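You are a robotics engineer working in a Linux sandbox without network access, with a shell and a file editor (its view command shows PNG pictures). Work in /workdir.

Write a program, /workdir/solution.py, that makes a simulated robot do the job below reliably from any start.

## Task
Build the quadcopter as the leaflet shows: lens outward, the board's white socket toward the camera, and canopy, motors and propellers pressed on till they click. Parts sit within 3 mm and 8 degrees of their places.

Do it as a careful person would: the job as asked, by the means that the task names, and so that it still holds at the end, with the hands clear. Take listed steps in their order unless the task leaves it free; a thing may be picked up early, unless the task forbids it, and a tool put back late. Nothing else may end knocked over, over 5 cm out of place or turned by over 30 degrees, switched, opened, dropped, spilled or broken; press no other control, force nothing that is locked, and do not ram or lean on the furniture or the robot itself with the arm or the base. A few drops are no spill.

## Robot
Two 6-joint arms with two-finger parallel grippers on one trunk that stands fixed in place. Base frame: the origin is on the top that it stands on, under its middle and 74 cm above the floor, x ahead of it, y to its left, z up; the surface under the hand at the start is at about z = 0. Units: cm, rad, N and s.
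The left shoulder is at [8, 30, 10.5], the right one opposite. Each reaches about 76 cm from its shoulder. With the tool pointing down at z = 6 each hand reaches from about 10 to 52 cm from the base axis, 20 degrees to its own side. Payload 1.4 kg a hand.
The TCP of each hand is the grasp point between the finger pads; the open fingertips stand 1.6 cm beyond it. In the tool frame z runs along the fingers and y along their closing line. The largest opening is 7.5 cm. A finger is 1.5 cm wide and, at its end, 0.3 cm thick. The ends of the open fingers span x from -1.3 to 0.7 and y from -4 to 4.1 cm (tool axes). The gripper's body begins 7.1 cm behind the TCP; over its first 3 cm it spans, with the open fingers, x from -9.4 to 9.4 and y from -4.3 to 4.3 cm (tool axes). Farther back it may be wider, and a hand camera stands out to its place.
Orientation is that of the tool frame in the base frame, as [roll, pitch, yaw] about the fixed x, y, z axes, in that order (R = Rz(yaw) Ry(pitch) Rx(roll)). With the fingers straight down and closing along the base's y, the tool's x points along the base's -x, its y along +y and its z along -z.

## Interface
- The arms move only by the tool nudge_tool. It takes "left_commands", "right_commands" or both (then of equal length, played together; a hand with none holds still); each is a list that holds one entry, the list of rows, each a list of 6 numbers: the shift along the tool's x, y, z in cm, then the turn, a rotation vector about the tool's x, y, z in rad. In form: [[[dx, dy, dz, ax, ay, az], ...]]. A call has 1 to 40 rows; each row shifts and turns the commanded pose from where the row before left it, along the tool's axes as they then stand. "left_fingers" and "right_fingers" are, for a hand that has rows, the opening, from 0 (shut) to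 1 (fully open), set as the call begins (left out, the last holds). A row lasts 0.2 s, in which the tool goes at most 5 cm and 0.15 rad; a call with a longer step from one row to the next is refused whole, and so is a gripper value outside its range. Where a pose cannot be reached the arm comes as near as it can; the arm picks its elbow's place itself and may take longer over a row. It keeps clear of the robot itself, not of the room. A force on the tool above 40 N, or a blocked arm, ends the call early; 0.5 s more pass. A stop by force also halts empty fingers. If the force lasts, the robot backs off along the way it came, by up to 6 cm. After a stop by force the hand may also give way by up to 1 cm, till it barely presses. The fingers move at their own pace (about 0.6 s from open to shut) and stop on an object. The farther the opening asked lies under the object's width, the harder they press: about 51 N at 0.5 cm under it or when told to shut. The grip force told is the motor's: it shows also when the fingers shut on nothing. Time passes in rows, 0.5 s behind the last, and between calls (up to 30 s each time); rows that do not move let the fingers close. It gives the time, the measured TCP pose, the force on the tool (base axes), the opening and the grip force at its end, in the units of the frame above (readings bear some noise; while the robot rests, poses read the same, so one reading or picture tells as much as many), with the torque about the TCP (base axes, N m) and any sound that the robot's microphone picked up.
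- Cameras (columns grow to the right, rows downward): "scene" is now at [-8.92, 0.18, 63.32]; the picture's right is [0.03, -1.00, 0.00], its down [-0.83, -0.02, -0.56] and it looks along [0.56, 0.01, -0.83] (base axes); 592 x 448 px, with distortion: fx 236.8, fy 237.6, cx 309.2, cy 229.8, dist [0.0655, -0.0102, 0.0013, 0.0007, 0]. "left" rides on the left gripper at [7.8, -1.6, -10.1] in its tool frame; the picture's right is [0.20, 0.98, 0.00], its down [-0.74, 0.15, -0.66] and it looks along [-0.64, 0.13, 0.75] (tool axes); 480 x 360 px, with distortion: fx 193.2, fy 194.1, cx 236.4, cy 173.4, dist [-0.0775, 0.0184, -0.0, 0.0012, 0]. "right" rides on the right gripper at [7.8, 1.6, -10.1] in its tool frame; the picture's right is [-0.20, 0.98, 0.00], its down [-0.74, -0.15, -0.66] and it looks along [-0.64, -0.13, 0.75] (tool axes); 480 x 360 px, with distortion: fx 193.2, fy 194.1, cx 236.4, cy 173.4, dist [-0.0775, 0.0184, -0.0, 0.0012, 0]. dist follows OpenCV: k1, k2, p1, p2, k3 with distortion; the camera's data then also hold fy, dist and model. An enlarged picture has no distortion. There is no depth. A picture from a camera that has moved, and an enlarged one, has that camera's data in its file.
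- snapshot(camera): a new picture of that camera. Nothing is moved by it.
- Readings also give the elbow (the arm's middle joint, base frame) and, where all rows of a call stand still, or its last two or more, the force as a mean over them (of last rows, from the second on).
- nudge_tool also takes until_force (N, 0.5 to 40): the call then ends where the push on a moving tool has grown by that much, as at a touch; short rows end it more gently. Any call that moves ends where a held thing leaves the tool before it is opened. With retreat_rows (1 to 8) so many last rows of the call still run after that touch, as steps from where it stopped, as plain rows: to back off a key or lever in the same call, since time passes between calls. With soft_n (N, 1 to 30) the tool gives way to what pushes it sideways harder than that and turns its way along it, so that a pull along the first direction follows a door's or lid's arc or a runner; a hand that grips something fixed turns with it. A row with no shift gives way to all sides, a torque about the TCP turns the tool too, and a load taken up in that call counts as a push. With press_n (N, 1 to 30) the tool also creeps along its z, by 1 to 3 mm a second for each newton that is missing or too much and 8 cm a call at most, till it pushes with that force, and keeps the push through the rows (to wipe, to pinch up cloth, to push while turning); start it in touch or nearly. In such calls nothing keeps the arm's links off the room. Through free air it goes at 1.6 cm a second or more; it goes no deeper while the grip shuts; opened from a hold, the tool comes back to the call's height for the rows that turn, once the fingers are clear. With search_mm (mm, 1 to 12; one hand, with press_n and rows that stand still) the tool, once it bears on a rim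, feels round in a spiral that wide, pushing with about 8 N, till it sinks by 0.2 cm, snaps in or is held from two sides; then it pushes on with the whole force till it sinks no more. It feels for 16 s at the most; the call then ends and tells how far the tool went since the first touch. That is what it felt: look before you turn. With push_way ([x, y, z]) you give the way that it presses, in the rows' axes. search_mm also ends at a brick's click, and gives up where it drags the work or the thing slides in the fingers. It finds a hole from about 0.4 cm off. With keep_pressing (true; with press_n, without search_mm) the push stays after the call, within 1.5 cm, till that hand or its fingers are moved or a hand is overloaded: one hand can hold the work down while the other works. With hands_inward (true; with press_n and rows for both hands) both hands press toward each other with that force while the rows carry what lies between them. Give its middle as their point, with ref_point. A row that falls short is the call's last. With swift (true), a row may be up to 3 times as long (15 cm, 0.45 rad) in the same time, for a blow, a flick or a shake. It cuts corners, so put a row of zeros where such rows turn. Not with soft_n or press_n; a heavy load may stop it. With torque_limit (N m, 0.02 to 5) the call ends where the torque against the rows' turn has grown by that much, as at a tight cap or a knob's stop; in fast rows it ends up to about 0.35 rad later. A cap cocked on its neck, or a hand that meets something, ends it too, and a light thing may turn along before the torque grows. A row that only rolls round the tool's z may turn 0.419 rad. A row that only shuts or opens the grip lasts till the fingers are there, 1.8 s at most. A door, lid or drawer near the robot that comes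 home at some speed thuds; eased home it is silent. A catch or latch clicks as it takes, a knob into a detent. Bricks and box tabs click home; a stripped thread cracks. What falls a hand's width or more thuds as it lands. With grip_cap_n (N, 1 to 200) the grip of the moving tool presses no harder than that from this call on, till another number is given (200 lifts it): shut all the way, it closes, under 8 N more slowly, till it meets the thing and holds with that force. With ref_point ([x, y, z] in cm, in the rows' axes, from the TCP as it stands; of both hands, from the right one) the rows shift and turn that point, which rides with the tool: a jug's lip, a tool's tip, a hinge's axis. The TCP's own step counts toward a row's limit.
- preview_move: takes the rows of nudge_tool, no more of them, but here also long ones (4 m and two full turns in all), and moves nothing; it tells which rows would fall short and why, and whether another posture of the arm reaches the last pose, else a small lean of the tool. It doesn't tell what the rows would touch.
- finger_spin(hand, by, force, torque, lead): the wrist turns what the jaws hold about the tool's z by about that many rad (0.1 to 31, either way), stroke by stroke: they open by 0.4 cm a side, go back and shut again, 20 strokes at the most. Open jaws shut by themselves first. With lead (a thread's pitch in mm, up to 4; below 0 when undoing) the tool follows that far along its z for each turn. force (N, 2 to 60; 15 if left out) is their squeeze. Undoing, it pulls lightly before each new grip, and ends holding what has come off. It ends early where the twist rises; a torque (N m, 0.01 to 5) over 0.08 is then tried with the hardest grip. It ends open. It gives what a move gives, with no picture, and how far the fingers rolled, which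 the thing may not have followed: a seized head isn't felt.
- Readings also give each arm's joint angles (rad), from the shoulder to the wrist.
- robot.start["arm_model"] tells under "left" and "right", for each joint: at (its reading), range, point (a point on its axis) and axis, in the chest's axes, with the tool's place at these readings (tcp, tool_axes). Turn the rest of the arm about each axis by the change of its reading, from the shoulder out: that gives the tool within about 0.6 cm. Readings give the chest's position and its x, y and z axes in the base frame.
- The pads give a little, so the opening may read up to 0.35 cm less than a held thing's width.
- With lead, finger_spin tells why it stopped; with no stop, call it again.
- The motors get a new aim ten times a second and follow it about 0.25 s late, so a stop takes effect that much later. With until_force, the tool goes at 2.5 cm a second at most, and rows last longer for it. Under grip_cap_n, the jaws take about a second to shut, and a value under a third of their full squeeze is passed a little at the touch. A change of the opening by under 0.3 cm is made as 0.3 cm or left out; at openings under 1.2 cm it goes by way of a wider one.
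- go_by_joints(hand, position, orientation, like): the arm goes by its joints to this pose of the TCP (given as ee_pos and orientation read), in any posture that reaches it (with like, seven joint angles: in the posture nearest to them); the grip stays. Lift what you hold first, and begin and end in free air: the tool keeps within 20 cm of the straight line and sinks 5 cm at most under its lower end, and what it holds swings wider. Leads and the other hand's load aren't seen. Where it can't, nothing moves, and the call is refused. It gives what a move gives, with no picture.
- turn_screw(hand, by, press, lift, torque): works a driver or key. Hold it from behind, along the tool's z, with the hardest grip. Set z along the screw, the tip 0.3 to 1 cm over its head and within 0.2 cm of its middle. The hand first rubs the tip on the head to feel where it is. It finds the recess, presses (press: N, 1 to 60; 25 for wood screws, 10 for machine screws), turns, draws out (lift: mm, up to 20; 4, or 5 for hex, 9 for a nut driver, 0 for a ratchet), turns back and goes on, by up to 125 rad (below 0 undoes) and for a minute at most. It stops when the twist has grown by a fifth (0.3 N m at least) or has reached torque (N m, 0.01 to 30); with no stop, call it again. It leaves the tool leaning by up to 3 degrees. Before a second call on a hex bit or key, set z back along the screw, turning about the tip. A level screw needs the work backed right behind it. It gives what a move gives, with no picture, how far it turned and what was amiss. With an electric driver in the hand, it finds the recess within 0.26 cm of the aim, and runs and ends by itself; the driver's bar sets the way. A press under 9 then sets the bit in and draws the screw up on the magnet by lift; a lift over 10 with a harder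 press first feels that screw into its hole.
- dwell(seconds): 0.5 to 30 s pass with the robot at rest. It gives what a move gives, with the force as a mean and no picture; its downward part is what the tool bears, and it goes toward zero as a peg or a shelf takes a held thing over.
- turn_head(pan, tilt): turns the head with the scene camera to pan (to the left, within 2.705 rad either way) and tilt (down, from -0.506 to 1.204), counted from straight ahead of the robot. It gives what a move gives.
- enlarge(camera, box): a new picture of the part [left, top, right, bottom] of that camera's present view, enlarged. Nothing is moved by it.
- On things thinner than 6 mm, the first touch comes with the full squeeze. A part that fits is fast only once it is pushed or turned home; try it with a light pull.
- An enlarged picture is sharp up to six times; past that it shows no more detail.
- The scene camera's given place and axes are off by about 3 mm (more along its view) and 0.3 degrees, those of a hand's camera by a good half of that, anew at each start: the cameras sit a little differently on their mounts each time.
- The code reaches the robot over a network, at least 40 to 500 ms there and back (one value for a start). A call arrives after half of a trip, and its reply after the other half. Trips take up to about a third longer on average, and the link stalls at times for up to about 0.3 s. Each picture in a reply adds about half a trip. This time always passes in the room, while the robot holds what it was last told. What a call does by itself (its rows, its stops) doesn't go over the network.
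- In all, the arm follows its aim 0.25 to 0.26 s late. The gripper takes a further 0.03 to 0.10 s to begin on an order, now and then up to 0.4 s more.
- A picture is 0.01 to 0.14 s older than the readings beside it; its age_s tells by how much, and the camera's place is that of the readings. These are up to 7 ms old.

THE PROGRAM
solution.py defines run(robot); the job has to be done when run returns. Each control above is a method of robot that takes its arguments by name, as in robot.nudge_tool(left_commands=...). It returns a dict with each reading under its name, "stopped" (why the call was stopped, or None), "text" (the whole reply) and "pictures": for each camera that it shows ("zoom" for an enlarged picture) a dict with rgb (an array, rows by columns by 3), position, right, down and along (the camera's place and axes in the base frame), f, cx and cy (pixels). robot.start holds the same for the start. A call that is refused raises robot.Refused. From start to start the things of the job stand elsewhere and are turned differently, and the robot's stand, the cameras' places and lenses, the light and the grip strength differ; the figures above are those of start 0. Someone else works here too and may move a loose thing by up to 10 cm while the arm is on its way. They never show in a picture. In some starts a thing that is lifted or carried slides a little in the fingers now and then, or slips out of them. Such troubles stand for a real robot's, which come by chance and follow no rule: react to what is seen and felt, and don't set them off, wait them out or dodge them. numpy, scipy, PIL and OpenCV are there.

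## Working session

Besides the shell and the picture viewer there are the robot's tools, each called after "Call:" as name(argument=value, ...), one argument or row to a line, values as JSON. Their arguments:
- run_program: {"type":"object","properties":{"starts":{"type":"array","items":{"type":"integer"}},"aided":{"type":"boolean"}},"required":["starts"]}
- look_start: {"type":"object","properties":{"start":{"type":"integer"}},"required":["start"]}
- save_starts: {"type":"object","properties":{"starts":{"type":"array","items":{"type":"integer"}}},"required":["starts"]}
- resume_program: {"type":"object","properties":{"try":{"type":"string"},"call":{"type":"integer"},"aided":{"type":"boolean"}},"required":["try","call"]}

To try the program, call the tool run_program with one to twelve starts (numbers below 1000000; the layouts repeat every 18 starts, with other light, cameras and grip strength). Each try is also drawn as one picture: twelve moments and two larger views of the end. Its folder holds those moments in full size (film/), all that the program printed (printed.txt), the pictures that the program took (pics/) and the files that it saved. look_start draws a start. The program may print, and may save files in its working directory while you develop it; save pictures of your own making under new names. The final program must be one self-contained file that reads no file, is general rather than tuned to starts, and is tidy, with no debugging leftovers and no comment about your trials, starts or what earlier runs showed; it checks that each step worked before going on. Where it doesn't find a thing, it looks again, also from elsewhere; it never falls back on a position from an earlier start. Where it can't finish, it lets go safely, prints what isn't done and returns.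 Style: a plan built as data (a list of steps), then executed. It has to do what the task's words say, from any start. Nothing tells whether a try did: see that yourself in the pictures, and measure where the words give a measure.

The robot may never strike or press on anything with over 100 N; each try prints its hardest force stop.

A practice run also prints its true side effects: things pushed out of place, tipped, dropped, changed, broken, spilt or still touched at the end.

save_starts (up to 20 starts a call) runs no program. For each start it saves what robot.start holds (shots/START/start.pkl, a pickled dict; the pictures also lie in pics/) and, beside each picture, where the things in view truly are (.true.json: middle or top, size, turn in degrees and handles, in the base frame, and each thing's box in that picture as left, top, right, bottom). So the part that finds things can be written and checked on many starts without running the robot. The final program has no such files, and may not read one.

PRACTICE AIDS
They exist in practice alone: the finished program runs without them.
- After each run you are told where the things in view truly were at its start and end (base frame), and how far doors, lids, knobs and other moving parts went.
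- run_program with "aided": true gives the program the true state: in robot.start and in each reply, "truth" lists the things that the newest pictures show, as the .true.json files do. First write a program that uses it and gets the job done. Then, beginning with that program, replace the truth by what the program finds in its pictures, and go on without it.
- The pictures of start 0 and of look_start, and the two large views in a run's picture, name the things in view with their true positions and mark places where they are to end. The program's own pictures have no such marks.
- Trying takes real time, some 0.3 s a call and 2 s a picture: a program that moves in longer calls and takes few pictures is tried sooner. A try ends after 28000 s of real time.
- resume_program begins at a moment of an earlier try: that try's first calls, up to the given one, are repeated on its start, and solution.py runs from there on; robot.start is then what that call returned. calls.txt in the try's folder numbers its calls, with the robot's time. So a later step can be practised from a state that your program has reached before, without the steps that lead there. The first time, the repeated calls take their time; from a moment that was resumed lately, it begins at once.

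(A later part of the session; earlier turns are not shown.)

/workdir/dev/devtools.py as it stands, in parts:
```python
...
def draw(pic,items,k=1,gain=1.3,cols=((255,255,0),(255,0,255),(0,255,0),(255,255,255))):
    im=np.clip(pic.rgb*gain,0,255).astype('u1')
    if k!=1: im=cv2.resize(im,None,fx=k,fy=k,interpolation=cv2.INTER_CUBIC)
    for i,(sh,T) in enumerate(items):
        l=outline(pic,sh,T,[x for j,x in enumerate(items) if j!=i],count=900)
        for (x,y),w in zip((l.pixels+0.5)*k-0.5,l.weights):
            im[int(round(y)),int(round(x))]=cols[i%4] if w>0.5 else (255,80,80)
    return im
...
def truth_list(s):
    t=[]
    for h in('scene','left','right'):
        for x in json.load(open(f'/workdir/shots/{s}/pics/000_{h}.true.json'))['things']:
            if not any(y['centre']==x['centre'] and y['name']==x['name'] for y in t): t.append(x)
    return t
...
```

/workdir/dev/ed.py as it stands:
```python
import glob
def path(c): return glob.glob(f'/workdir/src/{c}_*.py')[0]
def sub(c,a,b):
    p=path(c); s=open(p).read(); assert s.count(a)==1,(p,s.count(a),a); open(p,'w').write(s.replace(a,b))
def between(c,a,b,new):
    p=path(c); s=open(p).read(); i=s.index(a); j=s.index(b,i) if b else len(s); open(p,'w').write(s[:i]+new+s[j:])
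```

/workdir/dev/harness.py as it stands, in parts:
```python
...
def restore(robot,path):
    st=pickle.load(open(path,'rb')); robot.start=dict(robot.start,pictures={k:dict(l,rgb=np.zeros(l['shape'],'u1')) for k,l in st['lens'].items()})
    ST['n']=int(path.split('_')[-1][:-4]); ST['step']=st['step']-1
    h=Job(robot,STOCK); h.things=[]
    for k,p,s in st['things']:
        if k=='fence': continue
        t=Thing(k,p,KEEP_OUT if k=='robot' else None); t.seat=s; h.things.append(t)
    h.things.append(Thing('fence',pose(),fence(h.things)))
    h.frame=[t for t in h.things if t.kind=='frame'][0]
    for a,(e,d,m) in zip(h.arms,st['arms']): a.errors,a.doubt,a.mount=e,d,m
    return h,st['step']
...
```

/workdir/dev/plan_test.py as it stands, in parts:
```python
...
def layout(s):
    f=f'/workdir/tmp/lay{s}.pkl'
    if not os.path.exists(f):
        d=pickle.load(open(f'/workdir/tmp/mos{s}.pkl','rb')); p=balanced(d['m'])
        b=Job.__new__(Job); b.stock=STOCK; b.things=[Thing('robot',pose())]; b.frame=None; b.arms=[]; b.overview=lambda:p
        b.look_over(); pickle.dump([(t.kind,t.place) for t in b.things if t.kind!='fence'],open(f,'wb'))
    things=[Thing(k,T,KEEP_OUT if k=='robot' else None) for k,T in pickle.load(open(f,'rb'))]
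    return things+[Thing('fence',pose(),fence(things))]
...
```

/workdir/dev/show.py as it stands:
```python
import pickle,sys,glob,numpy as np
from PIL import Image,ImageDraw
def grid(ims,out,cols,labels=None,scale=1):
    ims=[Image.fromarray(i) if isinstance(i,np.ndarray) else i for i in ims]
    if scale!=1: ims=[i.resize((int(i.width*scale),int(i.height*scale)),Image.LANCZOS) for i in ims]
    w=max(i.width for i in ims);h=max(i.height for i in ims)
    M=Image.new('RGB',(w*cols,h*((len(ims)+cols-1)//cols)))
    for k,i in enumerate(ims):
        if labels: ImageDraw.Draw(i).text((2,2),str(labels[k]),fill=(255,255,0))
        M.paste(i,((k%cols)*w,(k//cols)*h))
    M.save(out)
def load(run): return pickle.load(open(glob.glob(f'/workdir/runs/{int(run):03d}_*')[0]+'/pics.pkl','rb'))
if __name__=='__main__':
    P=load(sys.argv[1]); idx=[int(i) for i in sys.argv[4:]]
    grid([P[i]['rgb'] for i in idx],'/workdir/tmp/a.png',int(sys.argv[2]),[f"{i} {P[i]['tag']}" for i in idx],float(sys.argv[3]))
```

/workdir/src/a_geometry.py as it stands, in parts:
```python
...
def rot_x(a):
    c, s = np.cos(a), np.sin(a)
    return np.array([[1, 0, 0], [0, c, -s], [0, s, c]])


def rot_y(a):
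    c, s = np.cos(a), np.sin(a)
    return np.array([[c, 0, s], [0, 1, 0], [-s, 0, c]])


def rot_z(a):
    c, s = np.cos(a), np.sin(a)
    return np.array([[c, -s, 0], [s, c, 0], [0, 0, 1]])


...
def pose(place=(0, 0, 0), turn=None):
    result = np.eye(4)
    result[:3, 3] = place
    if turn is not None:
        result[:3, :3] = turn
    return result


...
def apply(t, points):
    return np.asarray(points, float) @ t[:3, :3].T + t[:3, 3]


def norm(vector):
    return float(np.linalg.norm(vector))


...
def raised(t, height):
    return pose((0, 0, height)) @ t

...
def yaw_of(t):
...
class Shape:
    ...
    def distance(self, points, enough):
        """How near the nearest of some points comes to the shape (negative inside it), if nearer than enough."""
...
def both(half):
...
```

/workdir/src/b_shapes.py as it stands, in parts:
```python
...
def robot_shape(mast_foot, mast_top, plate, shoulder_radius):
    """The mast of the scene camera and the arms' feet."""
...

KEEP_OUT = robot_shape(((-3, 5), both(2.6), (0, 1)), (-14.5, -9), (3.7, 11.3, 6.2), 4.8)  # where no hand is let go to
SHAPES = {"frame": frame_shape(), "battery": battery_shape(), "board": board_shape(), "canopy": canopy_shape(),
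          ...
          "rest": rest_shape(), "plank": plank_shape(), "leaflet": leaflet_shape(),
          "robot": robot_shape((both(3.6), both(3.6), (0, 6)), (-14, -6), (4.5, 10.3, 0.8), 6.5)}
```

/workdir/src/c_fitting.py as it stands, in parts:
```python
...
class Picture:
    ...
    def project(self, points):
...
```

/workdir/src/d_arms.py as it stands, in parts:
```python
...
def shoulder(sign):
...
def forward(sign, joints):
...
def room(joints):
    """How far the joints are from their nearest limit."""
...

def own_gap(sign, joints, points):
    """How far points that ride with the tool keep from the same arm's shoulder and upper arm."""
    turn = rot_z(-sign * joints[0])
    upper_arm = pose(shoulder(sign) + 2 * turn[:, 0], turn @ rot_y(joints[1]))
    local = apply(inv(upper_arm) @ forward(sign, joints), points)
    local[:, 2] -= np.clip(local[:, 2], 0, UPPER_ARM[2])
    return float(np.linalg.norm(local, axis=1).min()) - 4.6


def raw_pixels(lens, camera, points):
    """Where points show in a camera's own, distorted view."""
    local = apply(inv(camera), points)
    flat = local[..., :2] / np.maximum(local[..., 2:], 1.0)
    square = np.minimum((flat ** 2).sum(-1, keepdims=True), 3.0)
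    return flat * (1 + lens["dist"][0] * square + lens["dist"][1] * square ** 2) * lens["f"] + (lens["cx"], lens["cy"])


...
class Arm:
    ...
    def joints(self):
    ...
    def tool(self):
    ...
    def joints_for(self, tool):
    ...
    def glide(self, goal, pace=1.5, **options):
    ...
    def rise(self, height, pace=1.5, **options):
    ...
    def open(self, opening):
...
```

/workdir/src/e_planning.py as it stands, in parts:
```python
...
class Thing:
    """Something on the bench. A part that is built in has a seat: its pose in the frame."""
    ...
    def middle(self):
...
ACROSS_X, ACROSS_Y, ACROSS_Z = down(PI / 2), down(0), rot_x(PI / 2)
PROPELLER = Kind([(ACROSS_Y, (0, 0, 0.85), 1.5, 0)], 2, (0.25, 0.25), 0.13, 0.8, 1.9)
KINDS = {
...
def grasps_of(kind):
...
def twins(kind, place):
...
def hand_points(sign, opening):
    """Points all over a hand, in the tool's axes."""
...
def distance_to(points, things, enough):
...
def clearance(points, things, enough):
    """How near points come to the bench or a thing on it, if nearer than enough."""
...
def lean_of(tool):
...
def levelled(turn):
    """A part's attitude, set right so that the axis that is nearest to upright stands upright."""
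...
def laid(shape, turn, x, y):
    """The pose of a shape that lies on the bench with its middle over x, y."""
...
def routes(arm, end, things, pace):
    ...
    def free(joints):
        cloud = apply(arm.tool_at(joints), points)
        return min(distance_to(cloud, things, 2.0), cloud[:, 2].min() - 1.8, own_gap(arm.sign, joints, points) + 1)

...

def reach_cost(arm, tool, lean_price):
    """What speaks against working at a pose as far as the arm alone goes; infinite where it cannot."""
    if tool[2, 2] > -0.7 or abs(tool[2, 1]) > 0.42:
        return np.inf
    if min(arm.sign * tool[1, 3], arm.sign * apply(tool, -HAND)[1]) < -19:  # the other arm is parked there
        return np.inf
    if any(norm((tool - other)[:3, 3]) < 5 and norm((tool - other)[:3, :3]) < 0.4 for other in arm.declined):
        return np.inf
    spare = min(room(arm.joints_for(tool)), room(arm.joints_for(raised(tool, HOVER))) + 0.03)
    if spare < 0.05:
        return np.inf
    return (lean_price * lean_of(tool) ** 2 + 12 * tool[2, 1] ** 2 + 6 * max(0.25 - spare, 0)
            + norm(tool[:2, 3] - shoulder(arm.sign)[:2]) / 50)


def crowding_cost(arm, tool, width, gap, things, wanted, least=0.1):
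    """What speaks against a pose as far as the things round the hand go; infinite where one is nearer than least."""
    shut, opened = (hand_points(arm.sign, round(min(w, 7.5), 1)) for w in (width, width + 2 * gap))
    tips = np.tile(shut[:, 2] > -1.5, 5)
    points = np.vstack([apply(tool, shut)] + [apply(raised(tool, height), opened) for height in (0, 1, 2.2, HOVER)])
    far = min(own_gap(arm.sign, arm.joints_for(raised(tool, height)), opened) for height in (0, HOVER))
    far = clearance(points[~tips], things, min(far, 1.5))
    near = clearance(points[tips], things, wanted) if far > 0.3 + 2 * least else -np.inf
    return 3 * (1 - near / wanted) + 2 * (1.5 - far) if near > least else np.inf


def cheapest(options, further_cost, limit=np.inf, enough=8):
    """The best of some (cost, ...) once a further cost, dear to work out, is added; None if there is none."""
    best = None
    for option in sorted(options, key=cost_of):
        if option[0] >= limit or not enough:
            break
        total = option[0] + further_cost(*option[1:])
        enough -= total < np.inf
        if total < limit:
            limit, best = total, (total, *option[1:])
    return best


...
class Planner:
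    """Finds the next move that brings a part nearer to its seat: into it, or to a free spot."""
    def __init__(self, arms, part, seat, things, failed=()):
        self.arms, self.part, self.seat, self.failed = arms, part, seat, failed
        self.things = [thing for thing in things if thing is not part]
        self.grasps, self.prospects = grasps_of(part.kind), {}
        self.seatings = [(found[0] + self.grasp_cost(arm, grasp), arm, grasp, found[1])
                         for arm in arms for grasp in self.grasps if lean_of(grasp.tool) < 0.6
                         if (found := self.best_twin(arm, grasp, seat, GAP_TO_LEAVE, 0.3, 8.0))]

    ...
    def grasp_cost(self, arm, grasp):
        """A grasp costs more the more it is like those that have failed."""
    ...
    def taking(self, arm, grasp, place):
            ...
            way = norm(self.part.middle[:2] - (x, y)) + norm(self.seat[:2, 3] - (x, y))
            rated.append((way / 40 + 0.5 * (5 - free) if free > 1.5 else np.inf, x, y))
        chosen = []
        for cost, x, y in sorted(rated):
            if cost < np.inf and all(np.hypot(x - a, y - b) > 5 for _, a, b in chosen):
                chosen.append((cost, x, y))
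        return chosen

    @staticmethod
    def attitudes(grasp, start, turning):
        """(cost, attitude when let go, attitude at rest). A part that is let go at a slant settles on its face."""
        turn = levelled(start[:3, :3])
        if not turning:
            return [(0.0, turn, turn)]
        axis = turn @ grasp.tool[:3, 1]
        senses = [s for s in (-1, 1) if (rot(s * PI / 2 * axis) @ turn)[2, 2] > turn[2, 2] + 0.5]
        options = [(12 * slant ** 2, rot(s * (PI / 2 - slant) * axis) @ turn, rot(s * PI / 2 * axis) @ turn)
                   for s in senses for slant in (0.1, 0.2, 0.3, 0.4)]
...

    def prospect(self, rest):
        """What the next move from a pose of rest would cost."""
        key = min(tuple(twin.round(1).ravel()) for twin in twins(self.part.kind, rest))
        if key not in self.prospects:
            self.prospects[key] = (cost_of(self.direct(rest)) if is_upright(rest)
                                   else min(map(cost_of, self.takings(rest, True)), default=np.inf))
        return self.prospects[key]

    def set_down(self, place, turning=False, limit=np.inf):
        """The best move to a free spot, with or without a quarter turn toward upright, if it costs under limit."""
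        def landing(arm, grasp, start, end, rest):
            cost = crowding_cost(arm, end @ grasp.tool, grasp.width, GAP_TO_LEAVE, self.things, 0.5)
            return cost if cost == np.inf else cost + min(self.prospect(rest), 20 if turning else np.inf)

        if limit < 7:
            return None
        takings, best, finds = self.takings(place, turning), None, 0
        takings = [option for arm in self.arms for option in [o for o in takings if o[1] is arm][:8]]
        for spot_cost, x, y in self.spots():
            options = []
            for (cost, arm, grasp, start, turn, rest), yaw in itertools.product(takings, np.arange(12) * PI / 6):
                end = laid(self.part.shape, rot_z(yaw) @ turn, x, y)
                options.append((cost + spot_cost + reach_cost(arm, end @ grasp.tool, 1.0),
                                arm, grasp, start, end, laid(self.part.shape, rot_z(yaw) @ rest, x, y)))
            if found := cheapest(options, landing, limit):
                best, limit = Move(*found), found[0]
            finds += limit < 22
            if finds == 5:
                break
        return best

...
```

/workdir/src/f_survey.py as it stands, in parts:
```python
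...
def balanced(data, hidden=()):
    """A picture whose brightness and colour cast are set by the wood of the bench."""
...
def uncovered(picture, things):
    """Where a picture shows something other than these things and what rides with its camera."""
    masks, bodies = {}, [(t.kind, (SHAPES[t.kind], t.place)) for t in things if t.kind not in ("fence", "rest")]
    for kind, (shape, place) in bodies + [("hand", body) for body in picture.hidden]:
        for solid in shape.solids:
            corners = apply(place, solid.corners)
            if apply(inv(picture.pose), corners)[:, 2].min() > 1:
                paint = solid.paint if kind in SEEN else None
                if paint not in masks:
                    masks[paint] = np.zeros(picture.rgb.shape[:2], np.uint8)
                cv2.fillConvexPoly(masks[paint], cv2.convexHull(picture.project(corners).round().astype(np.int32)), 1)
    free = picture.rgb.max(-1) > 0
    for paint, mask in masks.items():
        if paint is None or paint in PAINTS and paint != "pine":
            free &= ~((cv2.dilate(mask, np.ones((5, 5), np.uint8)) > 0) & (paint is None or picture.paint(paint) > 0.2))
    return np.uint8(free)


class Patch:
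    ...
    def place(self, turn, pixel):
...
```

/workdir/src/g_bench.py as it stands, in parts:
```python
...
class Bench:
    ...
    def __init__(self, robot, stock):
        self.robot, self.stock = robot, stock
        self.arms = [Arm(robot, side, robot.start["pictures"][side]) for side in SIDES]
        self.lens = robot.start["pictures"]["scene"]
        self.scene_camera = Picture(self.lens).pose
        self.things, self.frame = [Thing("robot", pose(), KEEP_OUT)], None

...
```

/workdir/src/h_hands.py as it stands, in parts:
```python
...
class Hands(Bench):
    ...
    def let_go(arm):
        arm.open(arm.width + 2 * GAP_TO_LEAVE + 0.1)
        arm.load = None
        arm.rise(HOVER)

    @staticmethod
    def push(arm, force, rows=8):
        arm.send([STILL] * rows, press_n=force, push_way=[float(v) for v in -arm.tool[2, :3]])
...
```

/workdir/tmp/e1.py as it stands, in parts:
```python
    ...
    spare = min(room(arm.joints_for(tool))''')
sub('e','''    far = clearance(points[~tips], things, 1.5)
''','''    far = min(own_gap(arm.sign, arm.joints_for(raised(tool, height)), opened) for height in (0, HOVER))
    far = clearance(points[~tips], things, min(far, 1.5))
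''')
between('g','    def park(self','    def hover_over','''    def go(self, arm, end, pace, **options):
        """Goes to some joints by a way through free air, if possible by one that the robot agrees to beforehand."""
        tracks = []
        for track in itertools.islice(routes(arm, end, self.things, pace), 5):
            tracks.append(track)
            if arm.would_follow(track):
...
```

```bash
cd /workdir; cat > tmp/v1.py <<'EOF'
import sys; sys.path.insert(0,'/workdir/dev')
from plan_test import *
ims=[]
for s,c in ((27,(6,-21)),(33,(15,29)),(22,(23,-47)),(18,(45,3))):
    d=pickle.load(open(f'/workdir/tmp/mos{s}.pkl','rb')); p=balanced(d['m']); th=layout(s)
    im=draw(p,[t.body for t in th if t.kind in SEEN],gain=1.3); x,y=p.project(np.array([*c,0.])).astype(int)
    im=cv2.copyMakeBorder(im,300,300,300,300,0); ims.append(im[y+300-200:y+300+200,x+300-260:x+300+260])
    for t in th:
        if t.kind in SEEN and norm(t.middle[:2]-c)<12: print(s%18,t.kind,t.middle.round(1),'x-axis',t.place[:3,0].round(2),'z',t.place[:3,2].round(2))
cv2.imwrite('/workdir/tmp/a.png',np.vstack([np.hstack(ims[:2]),np.hstack(ims[2:])])[:,:,::-1])
EOF
python3 tmp/v1.py
```

```text
9 orange [ 13.2 -21.7   0.6] x-axis [-0.02  1.   -0.01] z [-0.    0.01  1.  ]
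9 blue [ -0.2 -19.5   0.6] x-axis [ 0.71  0.7  -0.01] z [0.01 0.01 1.  ]
15 motor [15.3 29.5  0.9] x-axis [-0. -0. -1.] z [ 0.82  0.58 -0.  ]
4 orange [ 23.5 -47.5   0.8] x-axis [ 0.99 -0.17  0.01] z [-0.17 -0.98  0.05]
0 canopy [46.3 13.5  1.2] x-axis [ 1.    0.09 -0.  ] z [ 0. -0.  1.]
0 orange [44.5  2.5  0.7] x-axis [-0.67  0.74  0.01] z [-0.19 -0.19  0.96]
```

View /workdir/tmp/a.png

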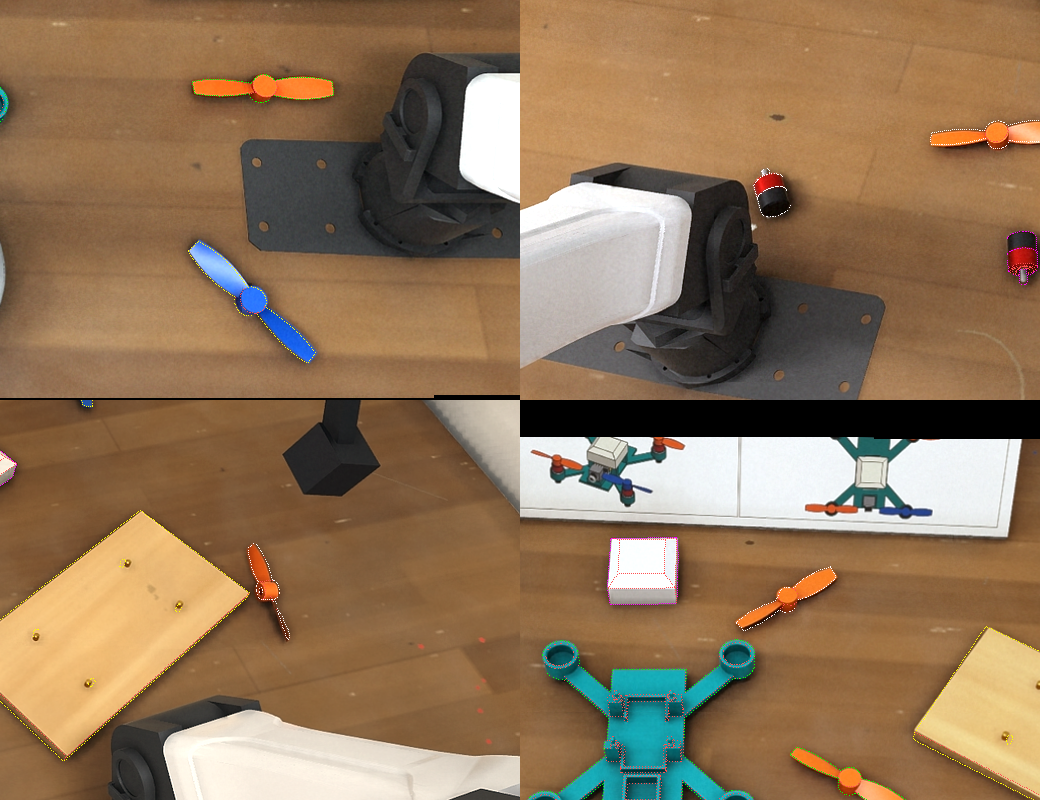

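```bash
cd /workdir; cat > tmp/v2.py <<'EOF'
import sys; sys.path.insert(0,'/workdir/dev')
from plan_test import *
arms=[Arm(R,side,None) for side in SIDES]
def scan(s,c,holds,rolls,yaws):
    th=layout(s); p=min([t for t in th if t.kind in KINDS],key=lambda t:norm(t.middle[:2]-c)); oth=[t for t in th if t is not p]
    print('==',s%18,p.kind,p.middle.round(1))
    for arm in arms:
        out=[]
        for hi,(turn,pt,w) in enumerate(holds):
          for tw in twins(p.kind,p.place):
            for yaw in yaws:
              for roll in rolls:
                for lean in np.radians(np.arange(-180,180,6)):
                    T=tw@pose(pt,rot_z(yaw)@turn@rot_x(roll)@rot_y(lean))@pose(-PAD)
                    if T[2,2]>-0.35 or abs(T[2,1])>0.6: continue
                    sp=min(room(arm.joints_for(T)),room(arm.joints_for(raised(T,HOVER)))+.03)
                    if sp<0.05: continue
                    cc=crowding_cost(arm,T,w,0.5,oth,0.5)
                    if cc<np.inf: out.append((cc,hi,np.degrees(yaw),np.degrees(np.arcsin(T[2,1])),np.degrees(lean_of(T)),sp,T))
        print(arm.side,len(out))
        for key in (lambda o:o[0]+abs(o[3])/10+o[4]/30+abs(o[2])/10,lambda o:abs(o[3])+abs(o[2])+o[0]):
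          for o in sorted(out,key=key)[:3]: print('   crowd %.1f hold %d yaw %.0f roll %.0f lean %.0f room %.2f'%o[:6],'z',o[6][:3,2].round(2),'x',o[6][:3,0].round(2))
H=[(ACROSS_Y,(0,0,.85),1.5)]
scan(27,(13,-22),H,np.radians([-25,-12,0,12,25]),np.radians([-20,0,20]))
scan(27,(0,-19),H,np.radians([-25,-12,0,12,25]),np.radians([-20,0,20]))
scan(33,(15,30),[(t,p,w) for t,p,w,c in KINDS['motor'].holds],[0],[0])
EOF
time python3 tmp/v2.py
```

```text
== 9 orange [ 13.2 -21.7   0.6]
left 2
   crowd 3.4 hold 0 yaw -20 roll 0 lean 43 room 1.11 z [-0.22 -0.64 -0.73] x [ 0.24  0.69 -0.68]
   crowd 3.9 hold 0 yaw -20 roll 0 lean 37 room 0.95 z [-0.19 -0.57 -0.8 ] x [ 0.27  0.76 -0.6 ]
   crowd 3.4 hold 0 yaw -20 roll 0 lean 43 room 1.11 z [-0.22 -0.64 -0.73] x [ 0.24  0.69 -0.68]
   crowd 3.9 hold 0 yaw -20 roll 0 lean 37 room 0.95 z [-0.19 -0.57 -0.8 ] x [ 0.27  0.76 -0.6 ]
right 0
== 9 blue [ -0.2 -19.5   0.6]
left 0
right 1
   crowd 3.1 hold 0 yaw -20 roll 0 lean 1 room 0.16 z [-0.01 -0.01 -1.  ] x [ 0.91  0.42 -0.01]
   crowd 3.1 hold 0 yaw -20 roll 0 lean 1 room 0.16 z [-0.01 -0.01 -1.  ] x [ 0.91  0.42 -0.01]
== 15 motor [15.3 29.5  0.9]
left 0
right 0
real	0m2.411s
user	0m2.590s
sys	0m0.020s
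```

```bash
cd /workdir; cat > tmp/v3.py <<'EOF'
import sys; sys.path.insert(0,'/workdir/dev')
from plan_test import *
arms=[Arm(R,side,None) for side in SIDES]
def scan(s,c,holds,rolls,yaws,n=4):
    th=layout(s); p=min([t for t in th if t.kind in KINDS],key=lambda t:norm(t.middle[:2]-c)); oth=[t for t in th if t is not p]
    print('==',s%18,p.kind,p.middle.round(1))
    for arm in arms:
        out=[]
        for hi,(turn,pt,w) in enumerate(holds):
          pts=hand_points(arm.sign,round(w+1.0,1)); tips=pts[:,2]>-1.5
          for tw in twins(p.kind,p.place):
            for yaw in yaws:
              for roll in rolls:
                for lean in np.radians(np.arange(-180,180,6)):
                    T=tw@pose(pt,rot_z(yaw)@turn@rot_x(roll)@rot_y(lean))@pose(-PAD)
                    if T[2,2]>-0.35 or abs(T[2,1])>0.6: continue
                    j=arm.joints_for(T); sp=room(j)
                    if sp<0.03: continue
                    P=apply(T,pts); a=min(P[tips,2].min()+0.5,P[~tips,2].min()); b=distance_to(P,oth[:1],3); c_=distance_to(P,oth[1:],3); g=own_gap(arm.sign,j,pts)
                    if a>0.5: out.append((min(b,c_,g),a,b,c_,g,hi,np.degrees(yaw),np.degrees(np.arcsin(T[2,1])),np.degrees(lean_of(T)),sp,T))
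        print(arm.side,len(out))
        for o in sorted(out,key=lambda o:-o[0]+abs(o[7])/100+o[8]/200)[:n]: print('   min %.1f floor %.1f robot %.1f things %.1f own %.1f hold %d yaw %.0f roll %.0f lean %.0f room %.2f'%o[:10],'z',o[10][:3,2].round(2),'x',o[10][:3,0].round(2))
if __name__=='__main__':
    H=[(ACROSS_Y,(0,0,.85),1.5)]; HB=[(ACROSS_Y,(x,0,.85),1.4) for x in (-3,3)]
    for c in ((13,-22),(0,-19)):
        scan(27,c,H,np.radians([-20,0,20]),np.radians([-20,0,20]),3); scan(27,c,HB,[0],[0],3)
    scan(33,(15,30),[(t,p,w) for t,p,w,c in KINDS['motor'].holds],[0],[0])
    scan(33,(15,30),[(ACROSS_Y,(0,0,2.6),0.5),(ACROSS_Y,(0,0,1.8),1.8)],np.radians([-25,0,25]),[0])
EOF
time python3 tmp/v3.py
```

```text
== 9 orange [ 13.2 -21.7   0.6]
left 15
   min 0.8 floor 0.7 robot 0.8 things 2.7 own 16.0 hold 0 yaw -20 roll 0 lean 43 room 1.17 z [-0.22 -0.64 -0.73] x [ 0.24  0.69 -0.68]
   min 0.6 floor 0.7 robot 0.6 things 3.0 own 15.4 hold 0 yaw -20 roll 0 lean 37 room 1.02 z [-0.19 -0.57 -0.8 ] x [ 0.27  0.76 -0.6 ]
   min 0.4 floor 0.7 robot 0.4 things 3.0 own 15.0 hold 0 yaw -20 roll 0 lean 31 room 0.86 z [-0.16 -0.49 -0.86] x [ 0.28  0.81 -0.51]
right 60
   min -0.3 floor 0.8 robot -0.3 things 3.0 own 0.5 hold 0 yaw 20 roll 0 lean 1 room 0.44 z [ 0.   -0.01 -1.  ] x [ 0.36 -0.93  0.01]
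   min -0.2 floor 0.7 robot -0.2 things 3.0 own 0.5 hold 0 yaw 20 roll 0 lean 25 room 0.46 z [ 0.15 -0.39 -0.91] x [ 0.33 -0.85  0.42]
   min -0.1 floor 0.7 robot 1.2 things 1.1 own -0.1 hold 0 yaw -20 roll -0 lean 37 room 0.32 z [-0.19 -0.57 -0.8 ] x [-0.27 -0.76  0.6 ]
== 9 orange [ 13.2 -21.7   0.6]
left 11
   min 0.5 floor 0.6 robot 0.8 things 0.5 own 16.1 hold 0 yaw 0 roll 0 lean 37 room 1.17 z [ 0.01 -0.6  -0.8 ] x [-0.01  0.8  -0.6 ]
   min 0.5 floor 0.6 robot 0.5 things 2.0 own 15.8 hold 0 yaw 0 roll 0 lean 31 room 1.06 z [ 0.01 -0.51 -0.86] x [-0.01  0.86 -0.51]
   min 0.4 floor 0.7 robot 0.4 things 3.0 own 15.8 hold 0 yaw 0 roll 0 lean 19 room 0.67 z [ 0.01 -0.32 -0.95] x [-0.01  0.95 -0.32]
right 40
   min 0.6 floor 0.6 robot 1.2 things 1.2 own 0.6 hold 1 yaw 0 roll -0 lean 31 room 0.36 z [ 0.01 -0.51 -0.86] x [ 0.01 -0.86  0.51]
   min 0.4 floor 0.6 robot 1.3 things 0.4 own 1.1 hold 1 yaw 0 roll -0 lean 37 room 0.31 z [ 0.01 -0.6  -0.8 ] x [ 0.01 -0.8   0.6 ]
   min 0.1 floor 0.7 robot 1.1 things 1.8 own 0.1 hold 1 yaw 0 roll -0 lean 25 room 0.42 z [ 0.01 -0.42 -0.91] x [ 0.01 -0.91  0.42]
== 9 blue [ -0.2 -19.5   0.6]
left 25
   min 0.1 floor 0.8 robot 0.1 things 3.0 own 14.8 hold 0 yaw -20 roll 0 lean 7 room 0.08 z [-0.1  -0.05 -0.99] x [ 0.9   0.41 -0.11]
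   min -0.1 floor 0.7 robot -0.1 things 3.0 own 15.1 hold 0 yaw 20 roll -0 lean 25 room 0.82 z [-0.18 -0.38 -0.91] x [ 0.39  0.82 -0.42]
   min -0.2 floor 0.7 robot -0.2 things 3.0 own 15.2 hold 0 yaw 20 roll -0 lean 31 room 0.92 z [-0.22 -0.46 -0.86] x [ 0.37  0.78 -0.51]
right 48
   min 1.0 floor 0.8 robot 1.0 things 3.0 own 1.6 hold 0 yaw -20 roll 0 lean 5 room 0.04 z [ 0.09  0.03 -1.  ] x [0.9  0.42 0.09]
   min 0.5 floor 0.8 robot 0.5 things 3.0 own 1.5 hold 0 yaw -20 roll 0 lean 1 room 0.16 z [-0.01 -0.01 -1.  ] x [ 0.91  0.42 -0.01]
   min 0.1 floor 0.8 robot 0.1 things 3.0 own 1.4 hold 0 yaw -20 roll 0 lean 7 room 0.29 z [-0.1  -0.05 -0.99] x [ 0.9   0.41 -0.11]
== 9 blue [ -0.2 -19.5   0.6]
left 13
   min 0.4 floor 0.7 robot 0.4 things 3.0 own 15.2 hold 1 yaw 0 roll 0 lean 19 room 0.34 z [-0.23 -0.23 -0.95] x [ 0.67  0.67 -0.32]
   min 0.0 floor 0.7 robot 0.0 things 3.0 own 15.0 hold 1 yaw 0 roll 0 lean 25 room 0.59 z [-0.29 -0.3  -0.91] x [ 0.65  0.64 -0.42]
   min -0.4 floor 0.8 robot -0.4 things 3.0 own 9.9 hold 0 yaw 0 roll 0 lean 1 room 0.05 z [-0.01 -0.01 -1.  ] x [ 0.71  0.7  -0.01]
right 33
   min 1.0 floor 0.8 robot 1.3 things 3.0 own 1.0 hold 1 yaw 0 roll 0 lean 7 room 0.03 z [-0.08 -0.08 -0.99] x [ 0.71  0.7  -0.12]
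   min 0.8 floor 0.8 robot 0.8 things 3.0 own 0.9 hold 1 yaw 0 roll 0 lean 13 room 0.19 z [-0.15 -0.16 -0.98] x [ 0.69  0.69 -0.22]
   min 0.8 floor 0.7 robot 0.8 things 3.0 own 1.0 hold 0 yaw 0 roll -0 lean 17 room 0.14 z [ 0.21  0.21 -0.95] x [-0.68 -0.67 -0.3 ]
== 15 motor [15.3 29.5  0.9]
left 353
   min 0.5 floor 0.7 robot 2.9 things 3.0 own 0.5 hold 0 yaw 0 roll 0 lean 36 room 0.36 z [-0.48 -0.34 -0.81] x [-0.66 -0.47  0.59]
   min 0.3 floor 0.8 robot 0.6 things 3.0 own 0.3 hold 1 yaw 0 roll 0 lean 18 room 0.46 z [-0.25 -0.18 -0.95] x [-0.78 -0.55  0.31]
   min 0.3 floor 0.8 robot 0.5 things 3.0 own 0.3 hold 1 yaw 0 roll 0 lean 12 room 0.48 z [-0.17 -0.12 -0.98] x [-0.8  -0.56  0.21]
   min 0.2 floor 0.8 robot 0.5 things 3.0 own 0.2 hold 0 yaw 0 roll 0 lean 12 room 0.49 z [-0.17 -0.12 -0.98] x [-0.8  -0.56  0.21]
right 2
   min -3.3 floor 0.7 robot -3.3 things 3.0 own 16.1 hold 0 yaw 0 roll 0 lean 42 room 0.12 z [ 0.55  0.39 -0.74] x [-0.61 -0.43 -0.67]
   min -3.3 floor 0.7 robot -3.3 things 3.0 own 16.2 hold 1 yaw 0 roll 0 lean 42 room 0.19 z [ 0.55  0.39 -0.74] x [-0.61 -0.43 -0.67]
== 15 motor [15.3 29.5  0.9]
left 230
   min 3.0 floor 0.6 robot 3.0 things 3.0 own 3.2 hold 0 yaw 0 roll 15 lean 23 room 0.41 z [-0.39  0.02 -0.92] x [-0.73 -0.61  0.3 ]
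   min 3.0 floor 0.6 robot 3.0 things 3.0 own 3.6 hold 0 yaw 0 roll 14 lean 27 room 0.39 z [-0.38 -0.25 -0.89] x [-0.36 -0.85  0.39]
   min 3.0 floor 0.6 robot 3.0 things 3.0 own 3.0 hold 0 yaw 0 roll 14 lean 22 room 0.41 z [-0.34 -0.16 -0.93] x [-0.4  -0.87  0.29]
   min 3.0 floor 0.5 robot 3.0 things 3.0 own 3.3 hold 0 yaw 0 roll 15 lean 28 room 0.37 z [-0.47 -0.04 -0.88] x [-0.68 -0.61  0.39]
right 13
   min -0.5 floor 0.5 robot -0.5 things 3.0 own 15.3 hold 0 yaw 0 roll 14 lean 33 room 0.17 z [ 0.07  0.54 -0.84] x [-0.52 -0.7  -0.49]
   min -1.2 floor 0.5 robot -1.2 things 3.0 own 15.3 hold 0 yaw 0 roll 14 lean 39 room 0.52 z [ 0.12  0.61 -0.78] x [-0.51 -0.64 -0.58]
   min -1.4 floor 0.5 robot -1.4 things 3.0 own 15.7 hold 0 yaw 0 roll 14 lean 44 room 0.74 z [ 0.18  0.67 -0.72] x [-0.5  -0.57 -0.66]
   min -1.7 floor 0.7 robot -1.7 things 3.0 own 15.0 hold 1 yaw 0 roll 0 lean 36 room 0.31 z [ 0.29  0.51 -0.81] x [-0.4  -0.7  -0.59]
real	0m2.278s
user	0m2.414s
sys	0m0.048s
```

```bash
cd /workdir; cat > tmp/e2.py <<'EOF'
import sys; sys.path.insert(0,'/workdir/dev')
from ed import *
sub('g','[Thing("robot", pose(), KEEP_OUT)], None','[], None')
sub('f','''    masks, bodies = {}, [(t.kind, (SHAPES[t.kind], t.place)) for t in things if t.kind not in ("fence", "rest")]
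''','''    masks, bodies = {}, [(t.kind, t.body) for t in things if t.kind not in ("fence", "rest")]
''')
sub('f','''bodies + [("hand", body) for body in picture.hidden]:''','''bodies + [("robot", body) for body in [(ROBOT, pose()), *picture.hidden]]:''')
sub('b',''',
          "robot": robot_shape((both(3.6), both(3.6), (0, 6)), (-14, -6), (4.5, 10.3, 0.8), 6.5)}''','}')
sub('b','''KEEP_OUT = robot''','''ROBOT = robot_shape((both(3.6), both(3.6), (0, 6)), (-14, -6), (4.5, 10.3, 0.8), 6.5)  # what it hides of the bench
KEEP_OUT = robot''')
sub('b','# where no hand is let go to','# where it lets no hand go')
between('d','def own_gap','def raw_pixels','''def body_gap(sign, joints, points, enough):
    """How near points that ride with the tool come to the robot's body or the same upper arm, if nearer than enough."""
    cloud, turn = apply(forward(sign, joints), points), rot_z(-sign * joints[0])
    local = apply(inv(pose(shoulder(sign) + 2 * turn[:, 0], turn @ rot_y(joints[1]))), cloud)
    local[:, 2] -= np.clip(local[:, 2], 0, UPPER_ARM[2])
    return KEEP_OUT.distance(cloud, min(np.linalg.norm(local, axis=1).min() - 4.6, enough))


''')
sub('e','''own_gap(arm.sign, joints, points) + 1)''','''body_gap(arm.sign, joints, points, 2) + 0.7)''')
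between('e','    far = min(own_gap','def cheapest','''    far = clearance(points[~tips], things, 1.5)
    near = clearance(points[tips], things, wanted) if far > 0.3 + 2 * least else -np.inf
    if near <= least:
        return np.inf
    body = min(body_gap(arm.sign, arm.joints_for(raised(tool, height)), opened, 2.5) for height in (0, HOVER))
    return 3 * (1 - near / wanted) + 2 * (1.5 - far) + 0.7 * (2.5 - body) ** 2 if body > least - 1.6 else np.inf


''')
sub('e','''PROPELLER = Kind([(ACROSS_Y, (0, 0, 0.85), 1.5, 0)], 2,''','''PROPELLER = Kind([(rot_z(yaw) @ ACROSS_Y, (0, 0, 0.85), 1.5, 4 * abs(yaw)) for yaw in (0, -0.35, 0.35)]
                 + [(ACROSS_Z, (0, 0.25, 0.55), 1.1, 5)], 2,''')
sub('e','''for grasp in self.grasps if lean_of(grasp.tool) < 0.6''','''for grasp in self.grasps if lean_of(grasp.tool) < 0.6 and grasp.cost < 5''')
sub('e','''def reach_cost(arm, tool, lean_price):''','''def reach_cost(arm, tool, lean_price, rolled=False):''')
sub('e','''    if tool[2, 2] > -0.7 or abs(tool[2, 1]) > 0.42:''','''    if tool[2, 2] > -0.45 or not rolled and (tool[2, 2] > -0.7 or abs(tool[2, 1]) > 0.42):''')
sub('e','''    return (lean_price * lean_of(tool) ** 2 + 12 * tool[2, 1] ** 2 +''','''    return (lean_price * lean_of(tool) ** 2 + (0 if rolled else 12) * tool[2, 1] ** 2 +''')
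between('e','    @staticmethod\n    def attitudes','    def prospect','''    def attitudes(self, grasp, start, turning):
        """(cost, attitude when let go, attitude at rest). A part that is let go at a slant settles on its face."""
        turn = levelled(start[:3, :3])
        if not turning:
            return [(0.0, turn, turn)]
        if self.rolls:
            axis, slants, steepest = turn[:, 0], (0.52, 0.6), -0.45
        else:
            axis, slants, steepest = turn @ grasp.tool[:3, 1], (0.1, 0.2, 0.3, 0.4), -0.7
        senses = [s for s in (-1, 1) if (rot(s * PI / 2 * axis) @ turn)[2, 2] > turn[2, 2] + 0.5]
        options = [(12 * slant ** 2, rot(s * (PI / 2 - slant) * axis) @ turn, rot(s * PI / 2 * axis) @ turn)
                   for s in senses for slant in slants]
        return [option for option in options if (option[1] @ grasp.tool[:3, :3])[2, 2] < steepest]

    def takings(self, place, turning):
        grasps = [grasp for grasp in self.grasps if not turning or self.rolls or abs(grasp.tool[2, 1]) < 0.5]
        return sorted(((found[0] + self.grasp_cost(arm, grasp) + slant_cost, arm, grasp, found[1], turn, rest)
                       for arm in self.arms for grasp in grasps if (found := self.taking(arm, grasp, place))
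                       for slant_cost, turn, rest in self.attitudes(grasp, found[1], turning)), key=cost_of)

''')
sub('e','''        self.grasps, self.prospects = grasps_of(part.kind), {}
''','''        self.grasps, self.prospects = grasps_of(part.kind), {}
        self.rolls = part.kind in PROPELLERS  # is turned about its blades by a roll of the hand, not by its lean
''')
sub('e','''                end = laid(self.part.shape, rot_z(yaw) @ turn, x, y)
                options.append((cost + spot_cost + reach_cost(arm, end @ grasp.tool, 1.0),''','''                end = raised(laid(self.part.shape, rot_z(yaw) @ turn, x, y), 0.5 * rolled)
                options.append((cost + spot_cost + reach_cost(arm, end @ grasp.tool, 1.0, rolled),''')
sub('e','''        takings, best, finds = self.takings(place, turning), None, 0
''','''        takings, rolled, best, finds = self.takings(place, turning), turning and self.rolls, None, 0
''')
sub('e','''            finds += limit < 22
''','''            finds += limit < 22 + takings[0][0] if takings else 5
''')
sub('h','''        arm.load = None
        arm.rise(HOVER)
''','''        arm.load = None
        if abs(arm.tool[2, 1]) > 0.5:  # one finger lies under the part
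            arm.glide(arm.tool @ pose((0, 0, -2.5)), 0.4)
        arm.rise(HOVER)
''')
EOF
python3 tmp/e2.py; sed -i "s/things=\[Thing(k,T,KEEP_OUT if k=='robot' else None) for k,T in pickle.load(open(f,'rb'))\]/things=[Thing(k,T) for k,T in pickle.load(open(f,'rb')) if k!='robot']/; s/b.things=\[Thing('robot',pose())\]/b.things=[]/" dev/plan_test.py; sed -i "s/t=Thing(k,p,KEEP_OUT if k=='robot' else None); t.seat=s/t=Thing(k,p); t.seat=s/; s/if k=='fence': continue/if k in('fence','robot'): continue/" dev/harness.py; grep -n "robot'" dev/*.py dev/*.sh | cut -c1-160; time python3 dev/plan_test.py 4 9 15 11 10 6
```

```text
dev/exp3.py:16:            d=distance_to(apply(T,hand_points(a.sign,op)),[Thing('robot',pose())],20)
dev/harness.py:56:        if k in('fence','robot'): continue
dev/plan_test.py:14:    things=[Thing(k,T) for k,T in pickle.load(open(f,'rb')) if k!='robot']
dev/survey_test.py:11:    known=[Thing('robot',pose())]; L=leaflet_in(p); known.append(Thing('leaflet',L)); TL=[T for k,T,t in truth if k=='leaflet']
4 (18,-9) 8s bat L6/6[2]; boa L0/0[3]; can R0/0[1]; cam R0/0[1]; mot R~36/37[7] R0/0[1]; mot R~42/37[6] L0/0[1]; mot R~24/43[11] L0/0[1]; mot L~42/37[7] R6/6[1]; ora R1/0[2]; blu R1/0[3]; ora NONE(23,-47); blu R6/6[5]
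9 (18,2) 7s bat L6/6[1]; boa L0/0[2]; can R0/0[1]; cam L18/18[5]; mot R~30/37[10] R0/0[1]; mot R~30/37[8] R6/6[1]; mot R~36/37[7] R0/0[1]; mot L~24/43[11] L0/0[1]; ora R1/0[10]; blu R1/0[7]; ora R0/0[3]; blu R6/6[3]
15 (39,8) 12s bat L6/6[2]; boa L0/0[3]; can R24/24[4]; cam R30/30[7]; mot L~42/37[7] L12/12[2]; mot L~6/6[8] L~42/37[6] L6/6[1]; mot R~36/37[8] L0/0[1]; mot L~30/43[9] L0/0[1]; ora L5/6[4]; blu L5/0[3]; ora R23/24[10]; blu L1/0[3]
11 (17,3) 7s bat L6/6[1]; boa L0/0[2]; can R0/0[1]; cam R12/12[3]; mot R~24/43[14] L0/0[1]; mot L~30/37[9] L0/0[1]; mot L~30/43[6] L0/0[1]; mot L~30/43[7] L0/0[1]; ora R1/0[2]; blu R6/6[4]; ora L1/0[3]; blu R0/0[2]
10 (15,-3) 16s bat L6/6[1]; boa L0/0[3]; can R0/0[1]; cam R12/12[2]; mot L~30/43[8] R0/0[1]; mot R~24/43[11] R0/0[1]; mot R~6/6[8] L~42/37[6] L0/0[1]; mot R~36/37[8] R0/0[1]; ora R1/0[2]; blu R2/0[3]; ora R11/12[6]; blu R1/0[4]
6 (27,-3) 12s bat L6/6[1]; boa L0/0[3]; can R0/0[1]; cam L12/12[2]; mot L~30/37[10] L0/0[1]; mot L~24/43[7] L0/0[1]; mot L~24/43[8] R0/0[2]; mot L~30/30[10] R~42/37[6] L0/0[1]; ora L1/0[3]; blu R1/0[3]; ora R1/0[2]; blu R13/12[6]
real	0m32.110s
user	1m1.468s
sys	0m0.130s
```

```bash
cd /workdir; cat > tmp/v4.py <<'EOF'
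import sys; sys.path.insert(0,'/workdir/dev')
from plan_test import *
arms=[Arm(R,side,None) for side in SIDES]
th=layout(22); p=min([t for t in th if t.kind in KINDS],key=lambda t:norm(t.middle[:2]-(23,-47))); fr=[t for t in th if t.kind=='frame'][0]
print([(t.kind,t.middle.round(1),np.degrees(yaw_of(t.place)).round()) for t in th if t.kind=='plank'],p.place)
P=Planner(arms,p,fr.place@pose((6.2,6.2,3.8)),th)
tk=P.takings(p.place,True); print(len(tk))
for g in P.grasps:
  for tw in twins(p.kind,p.place):
    T=tw@g.tool
    if T[2,2]<-0.7 and abs(T[2,1])<0.42:
        pts=hand_points(-1,round(g.width+1.6,1)); tips=pts[:,2]>-1.5; X=apply(T,pts)
        print(g.width,'lean %.0f'%np.degrees(lean_of(T)),T[:3,0].round(1),'reach %.1f'%reach_cost(arms[1],T,1),'crowd %.1f'%crowding_cost(arms[1],T,g.width,0.8,P.things,0.5),'floor %.2f'%X[:,2].min(),'things %.2f'%distance_to(X,P.things,3)) if X[:,2].min()>0 and reach_cost(arms[1],T,1)<9 else 0
EOF
python3 tmp/v4.py; python3 - <<'EOF'
import sys; sys.path.insert(0,'/workdir/dev')
from devtools import *
for s in (4,22):
  try:
    for t in truth_list(s):
        if 'propeller' in t['name']: print(s,t)
  except Exception as e: print(e)
EOF
```

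```text
[('plank', array([ 23.6, -33.6,   0.7]), np.float64(116.0))] [[  0.985  -0.002  -0.172  23.56 ]
 [ -0.172   0.049  -0.984 -46.953]
 [  0.01    0.999   0.048   0.752]
 [  0.      0.      0.      1.   ]]
0
4 {'name': 'blue propeller', 'centre': [44.5, -15.4, 0.6], 'size': [8.8, 1.5, 1.1], 'yaw': 122.0, 'tilt': 0, 'foot_top_z': [0.0, 1.1], 'box': [277, 156, 295, 173]}
4 {'name': 'orange propeller', 'centre': [31.9, -13.0, 0.6], 'size': [8.8, 1.5, 1.1], 'yaw': -85.0, 'tilt': 0, 'foot_top_z': [0.0, 1.1], 'box': [279, 188, 305, 200]}
4 {'name': 'blue propeller', 'centre': [49.8, -43.1, 0.6], 'size': [8.8, 1.5, 1.1], 'yaw': -14.0, 'tilt': 0, 'foot_top_z': [0.0, 1.1], 'box': [348, 131, 354, 143]}
4 {'name': 'propeller board', 'centre': [23.1, -34.1, 0.8], 'size': [22.0, 11.0, 1.5], 'yaw': -64.0, 'tilt': 0, 'foot_top_z': [0.0, 1.5], 'box': [327, 167, 375, 229]}
[Errno 2] No such file or directory: '/workdir/shots/22/pics/000_scene.true.json'
```

```bash
cd /workdir; cat > tmp/e3.py <<'EOF'
import sys; sys.path.insert(0,'/workdir/dev')
from ed import *
between('e','    rolls = (0, PI) if','def twins','''    return [Grasp(pose(point, turn @ rot_z(roll) @ rot_y(lean)) @ pose(-PAD), width, cost)
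            for turn, point, width, cost in KINDS[kind].holds
            for roll in ((0, PI) if KINDS[kind].turns == 1 or turn is ACROSS_Z else (0,))
            for lean in np.radians(np.arange(-180, 180, 6))]


''')
EOF
python3 tmp/e3.py; python3 tmp/v4.py;  time python3 dev/plan_test.py 4
```

```text
[('plank', array([ 23.6, -33.6,   0.7]), np.float64(116.0))] [[  0.985  -0.002  -0.172  23.56 ]
 [ -0.172   0.049  -0.984 -46.953]
 [  0.01    0.999   0.048   0.752]
 [  0.      0.      0.      1.   ]]
11
1.1 lean 43 [-0.7  0.1 -0.7] reach 1.1 crowd inf floor 0.27 things 0.03
1.1 lean 37 [-0.8  0.1 -0.6] reach 0.9 crowd inf floor 0.27 things 0.08
1.1 lean 31 [-0.9  0.1 -0.5] reach 0.8 crowd 6.7 floor 0.27 things 0.12
1.1 lean 25 [-0.9  0.1 -0.4] reach 0.7 crowd 3.5 floor 0.28 things 0.15
1.1 lean 19 [-0.9  0.1 -0.3] reach 0.6 crowd 3.1 floor 0.30 things 0.10
1.1 lean 13 [-1.   0.2 -0.2] reach 0.6 crowd 2.3 floor 0.33 things 0.12
1.1 lean 7 [-1.   0.2 -0.1] reach 0.5 crowd 2.2 floor 0.36 things 0.13
1.1 lean 3 [-1.   0.2 -0. ] reach 0.5 crowd 2.3 floor 0.40 things 0.11
1.1 lean 6 [-1.   0.2  0.1] reach 0.5 crowd inf floor 0.38 things 0.09
1.1 lean 12 [-1.   0.2  0.2] reach 0.6 crowd inf floor 0.34 things 0.08
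1.1 lean 18 [-0.9  0.2  0.3] reach 0.6 crowd inf floor 0.32 things 0.06
1.1 lean 24 [-0.9  0.2  0.4] reach 1.0 crowd inf floor 0.30 things 0.05
1.1 lean 30 [-0.9  0.2  0.5] reach 1.6 crowd inf floor 0.29 things 0.03
4 (18,-9) 7s bat L6/6[2]; boa L0/0[3]; can R0/0[1]; cam R0/0[1]; mot R~36/37[7] R0/0[1]; mot R~42/37[6] L0/0[1]; mot R~24/43[11] L0/0[1]; mot L~42/37[7] R6/6[1]; ora R1/0[2]; blu R1/0[3]; ora R~3/60[18] R0/0[2]; blu R6/6[5]
real	0m7.296s
user	0m7.432s
sys	0m0.058s
```

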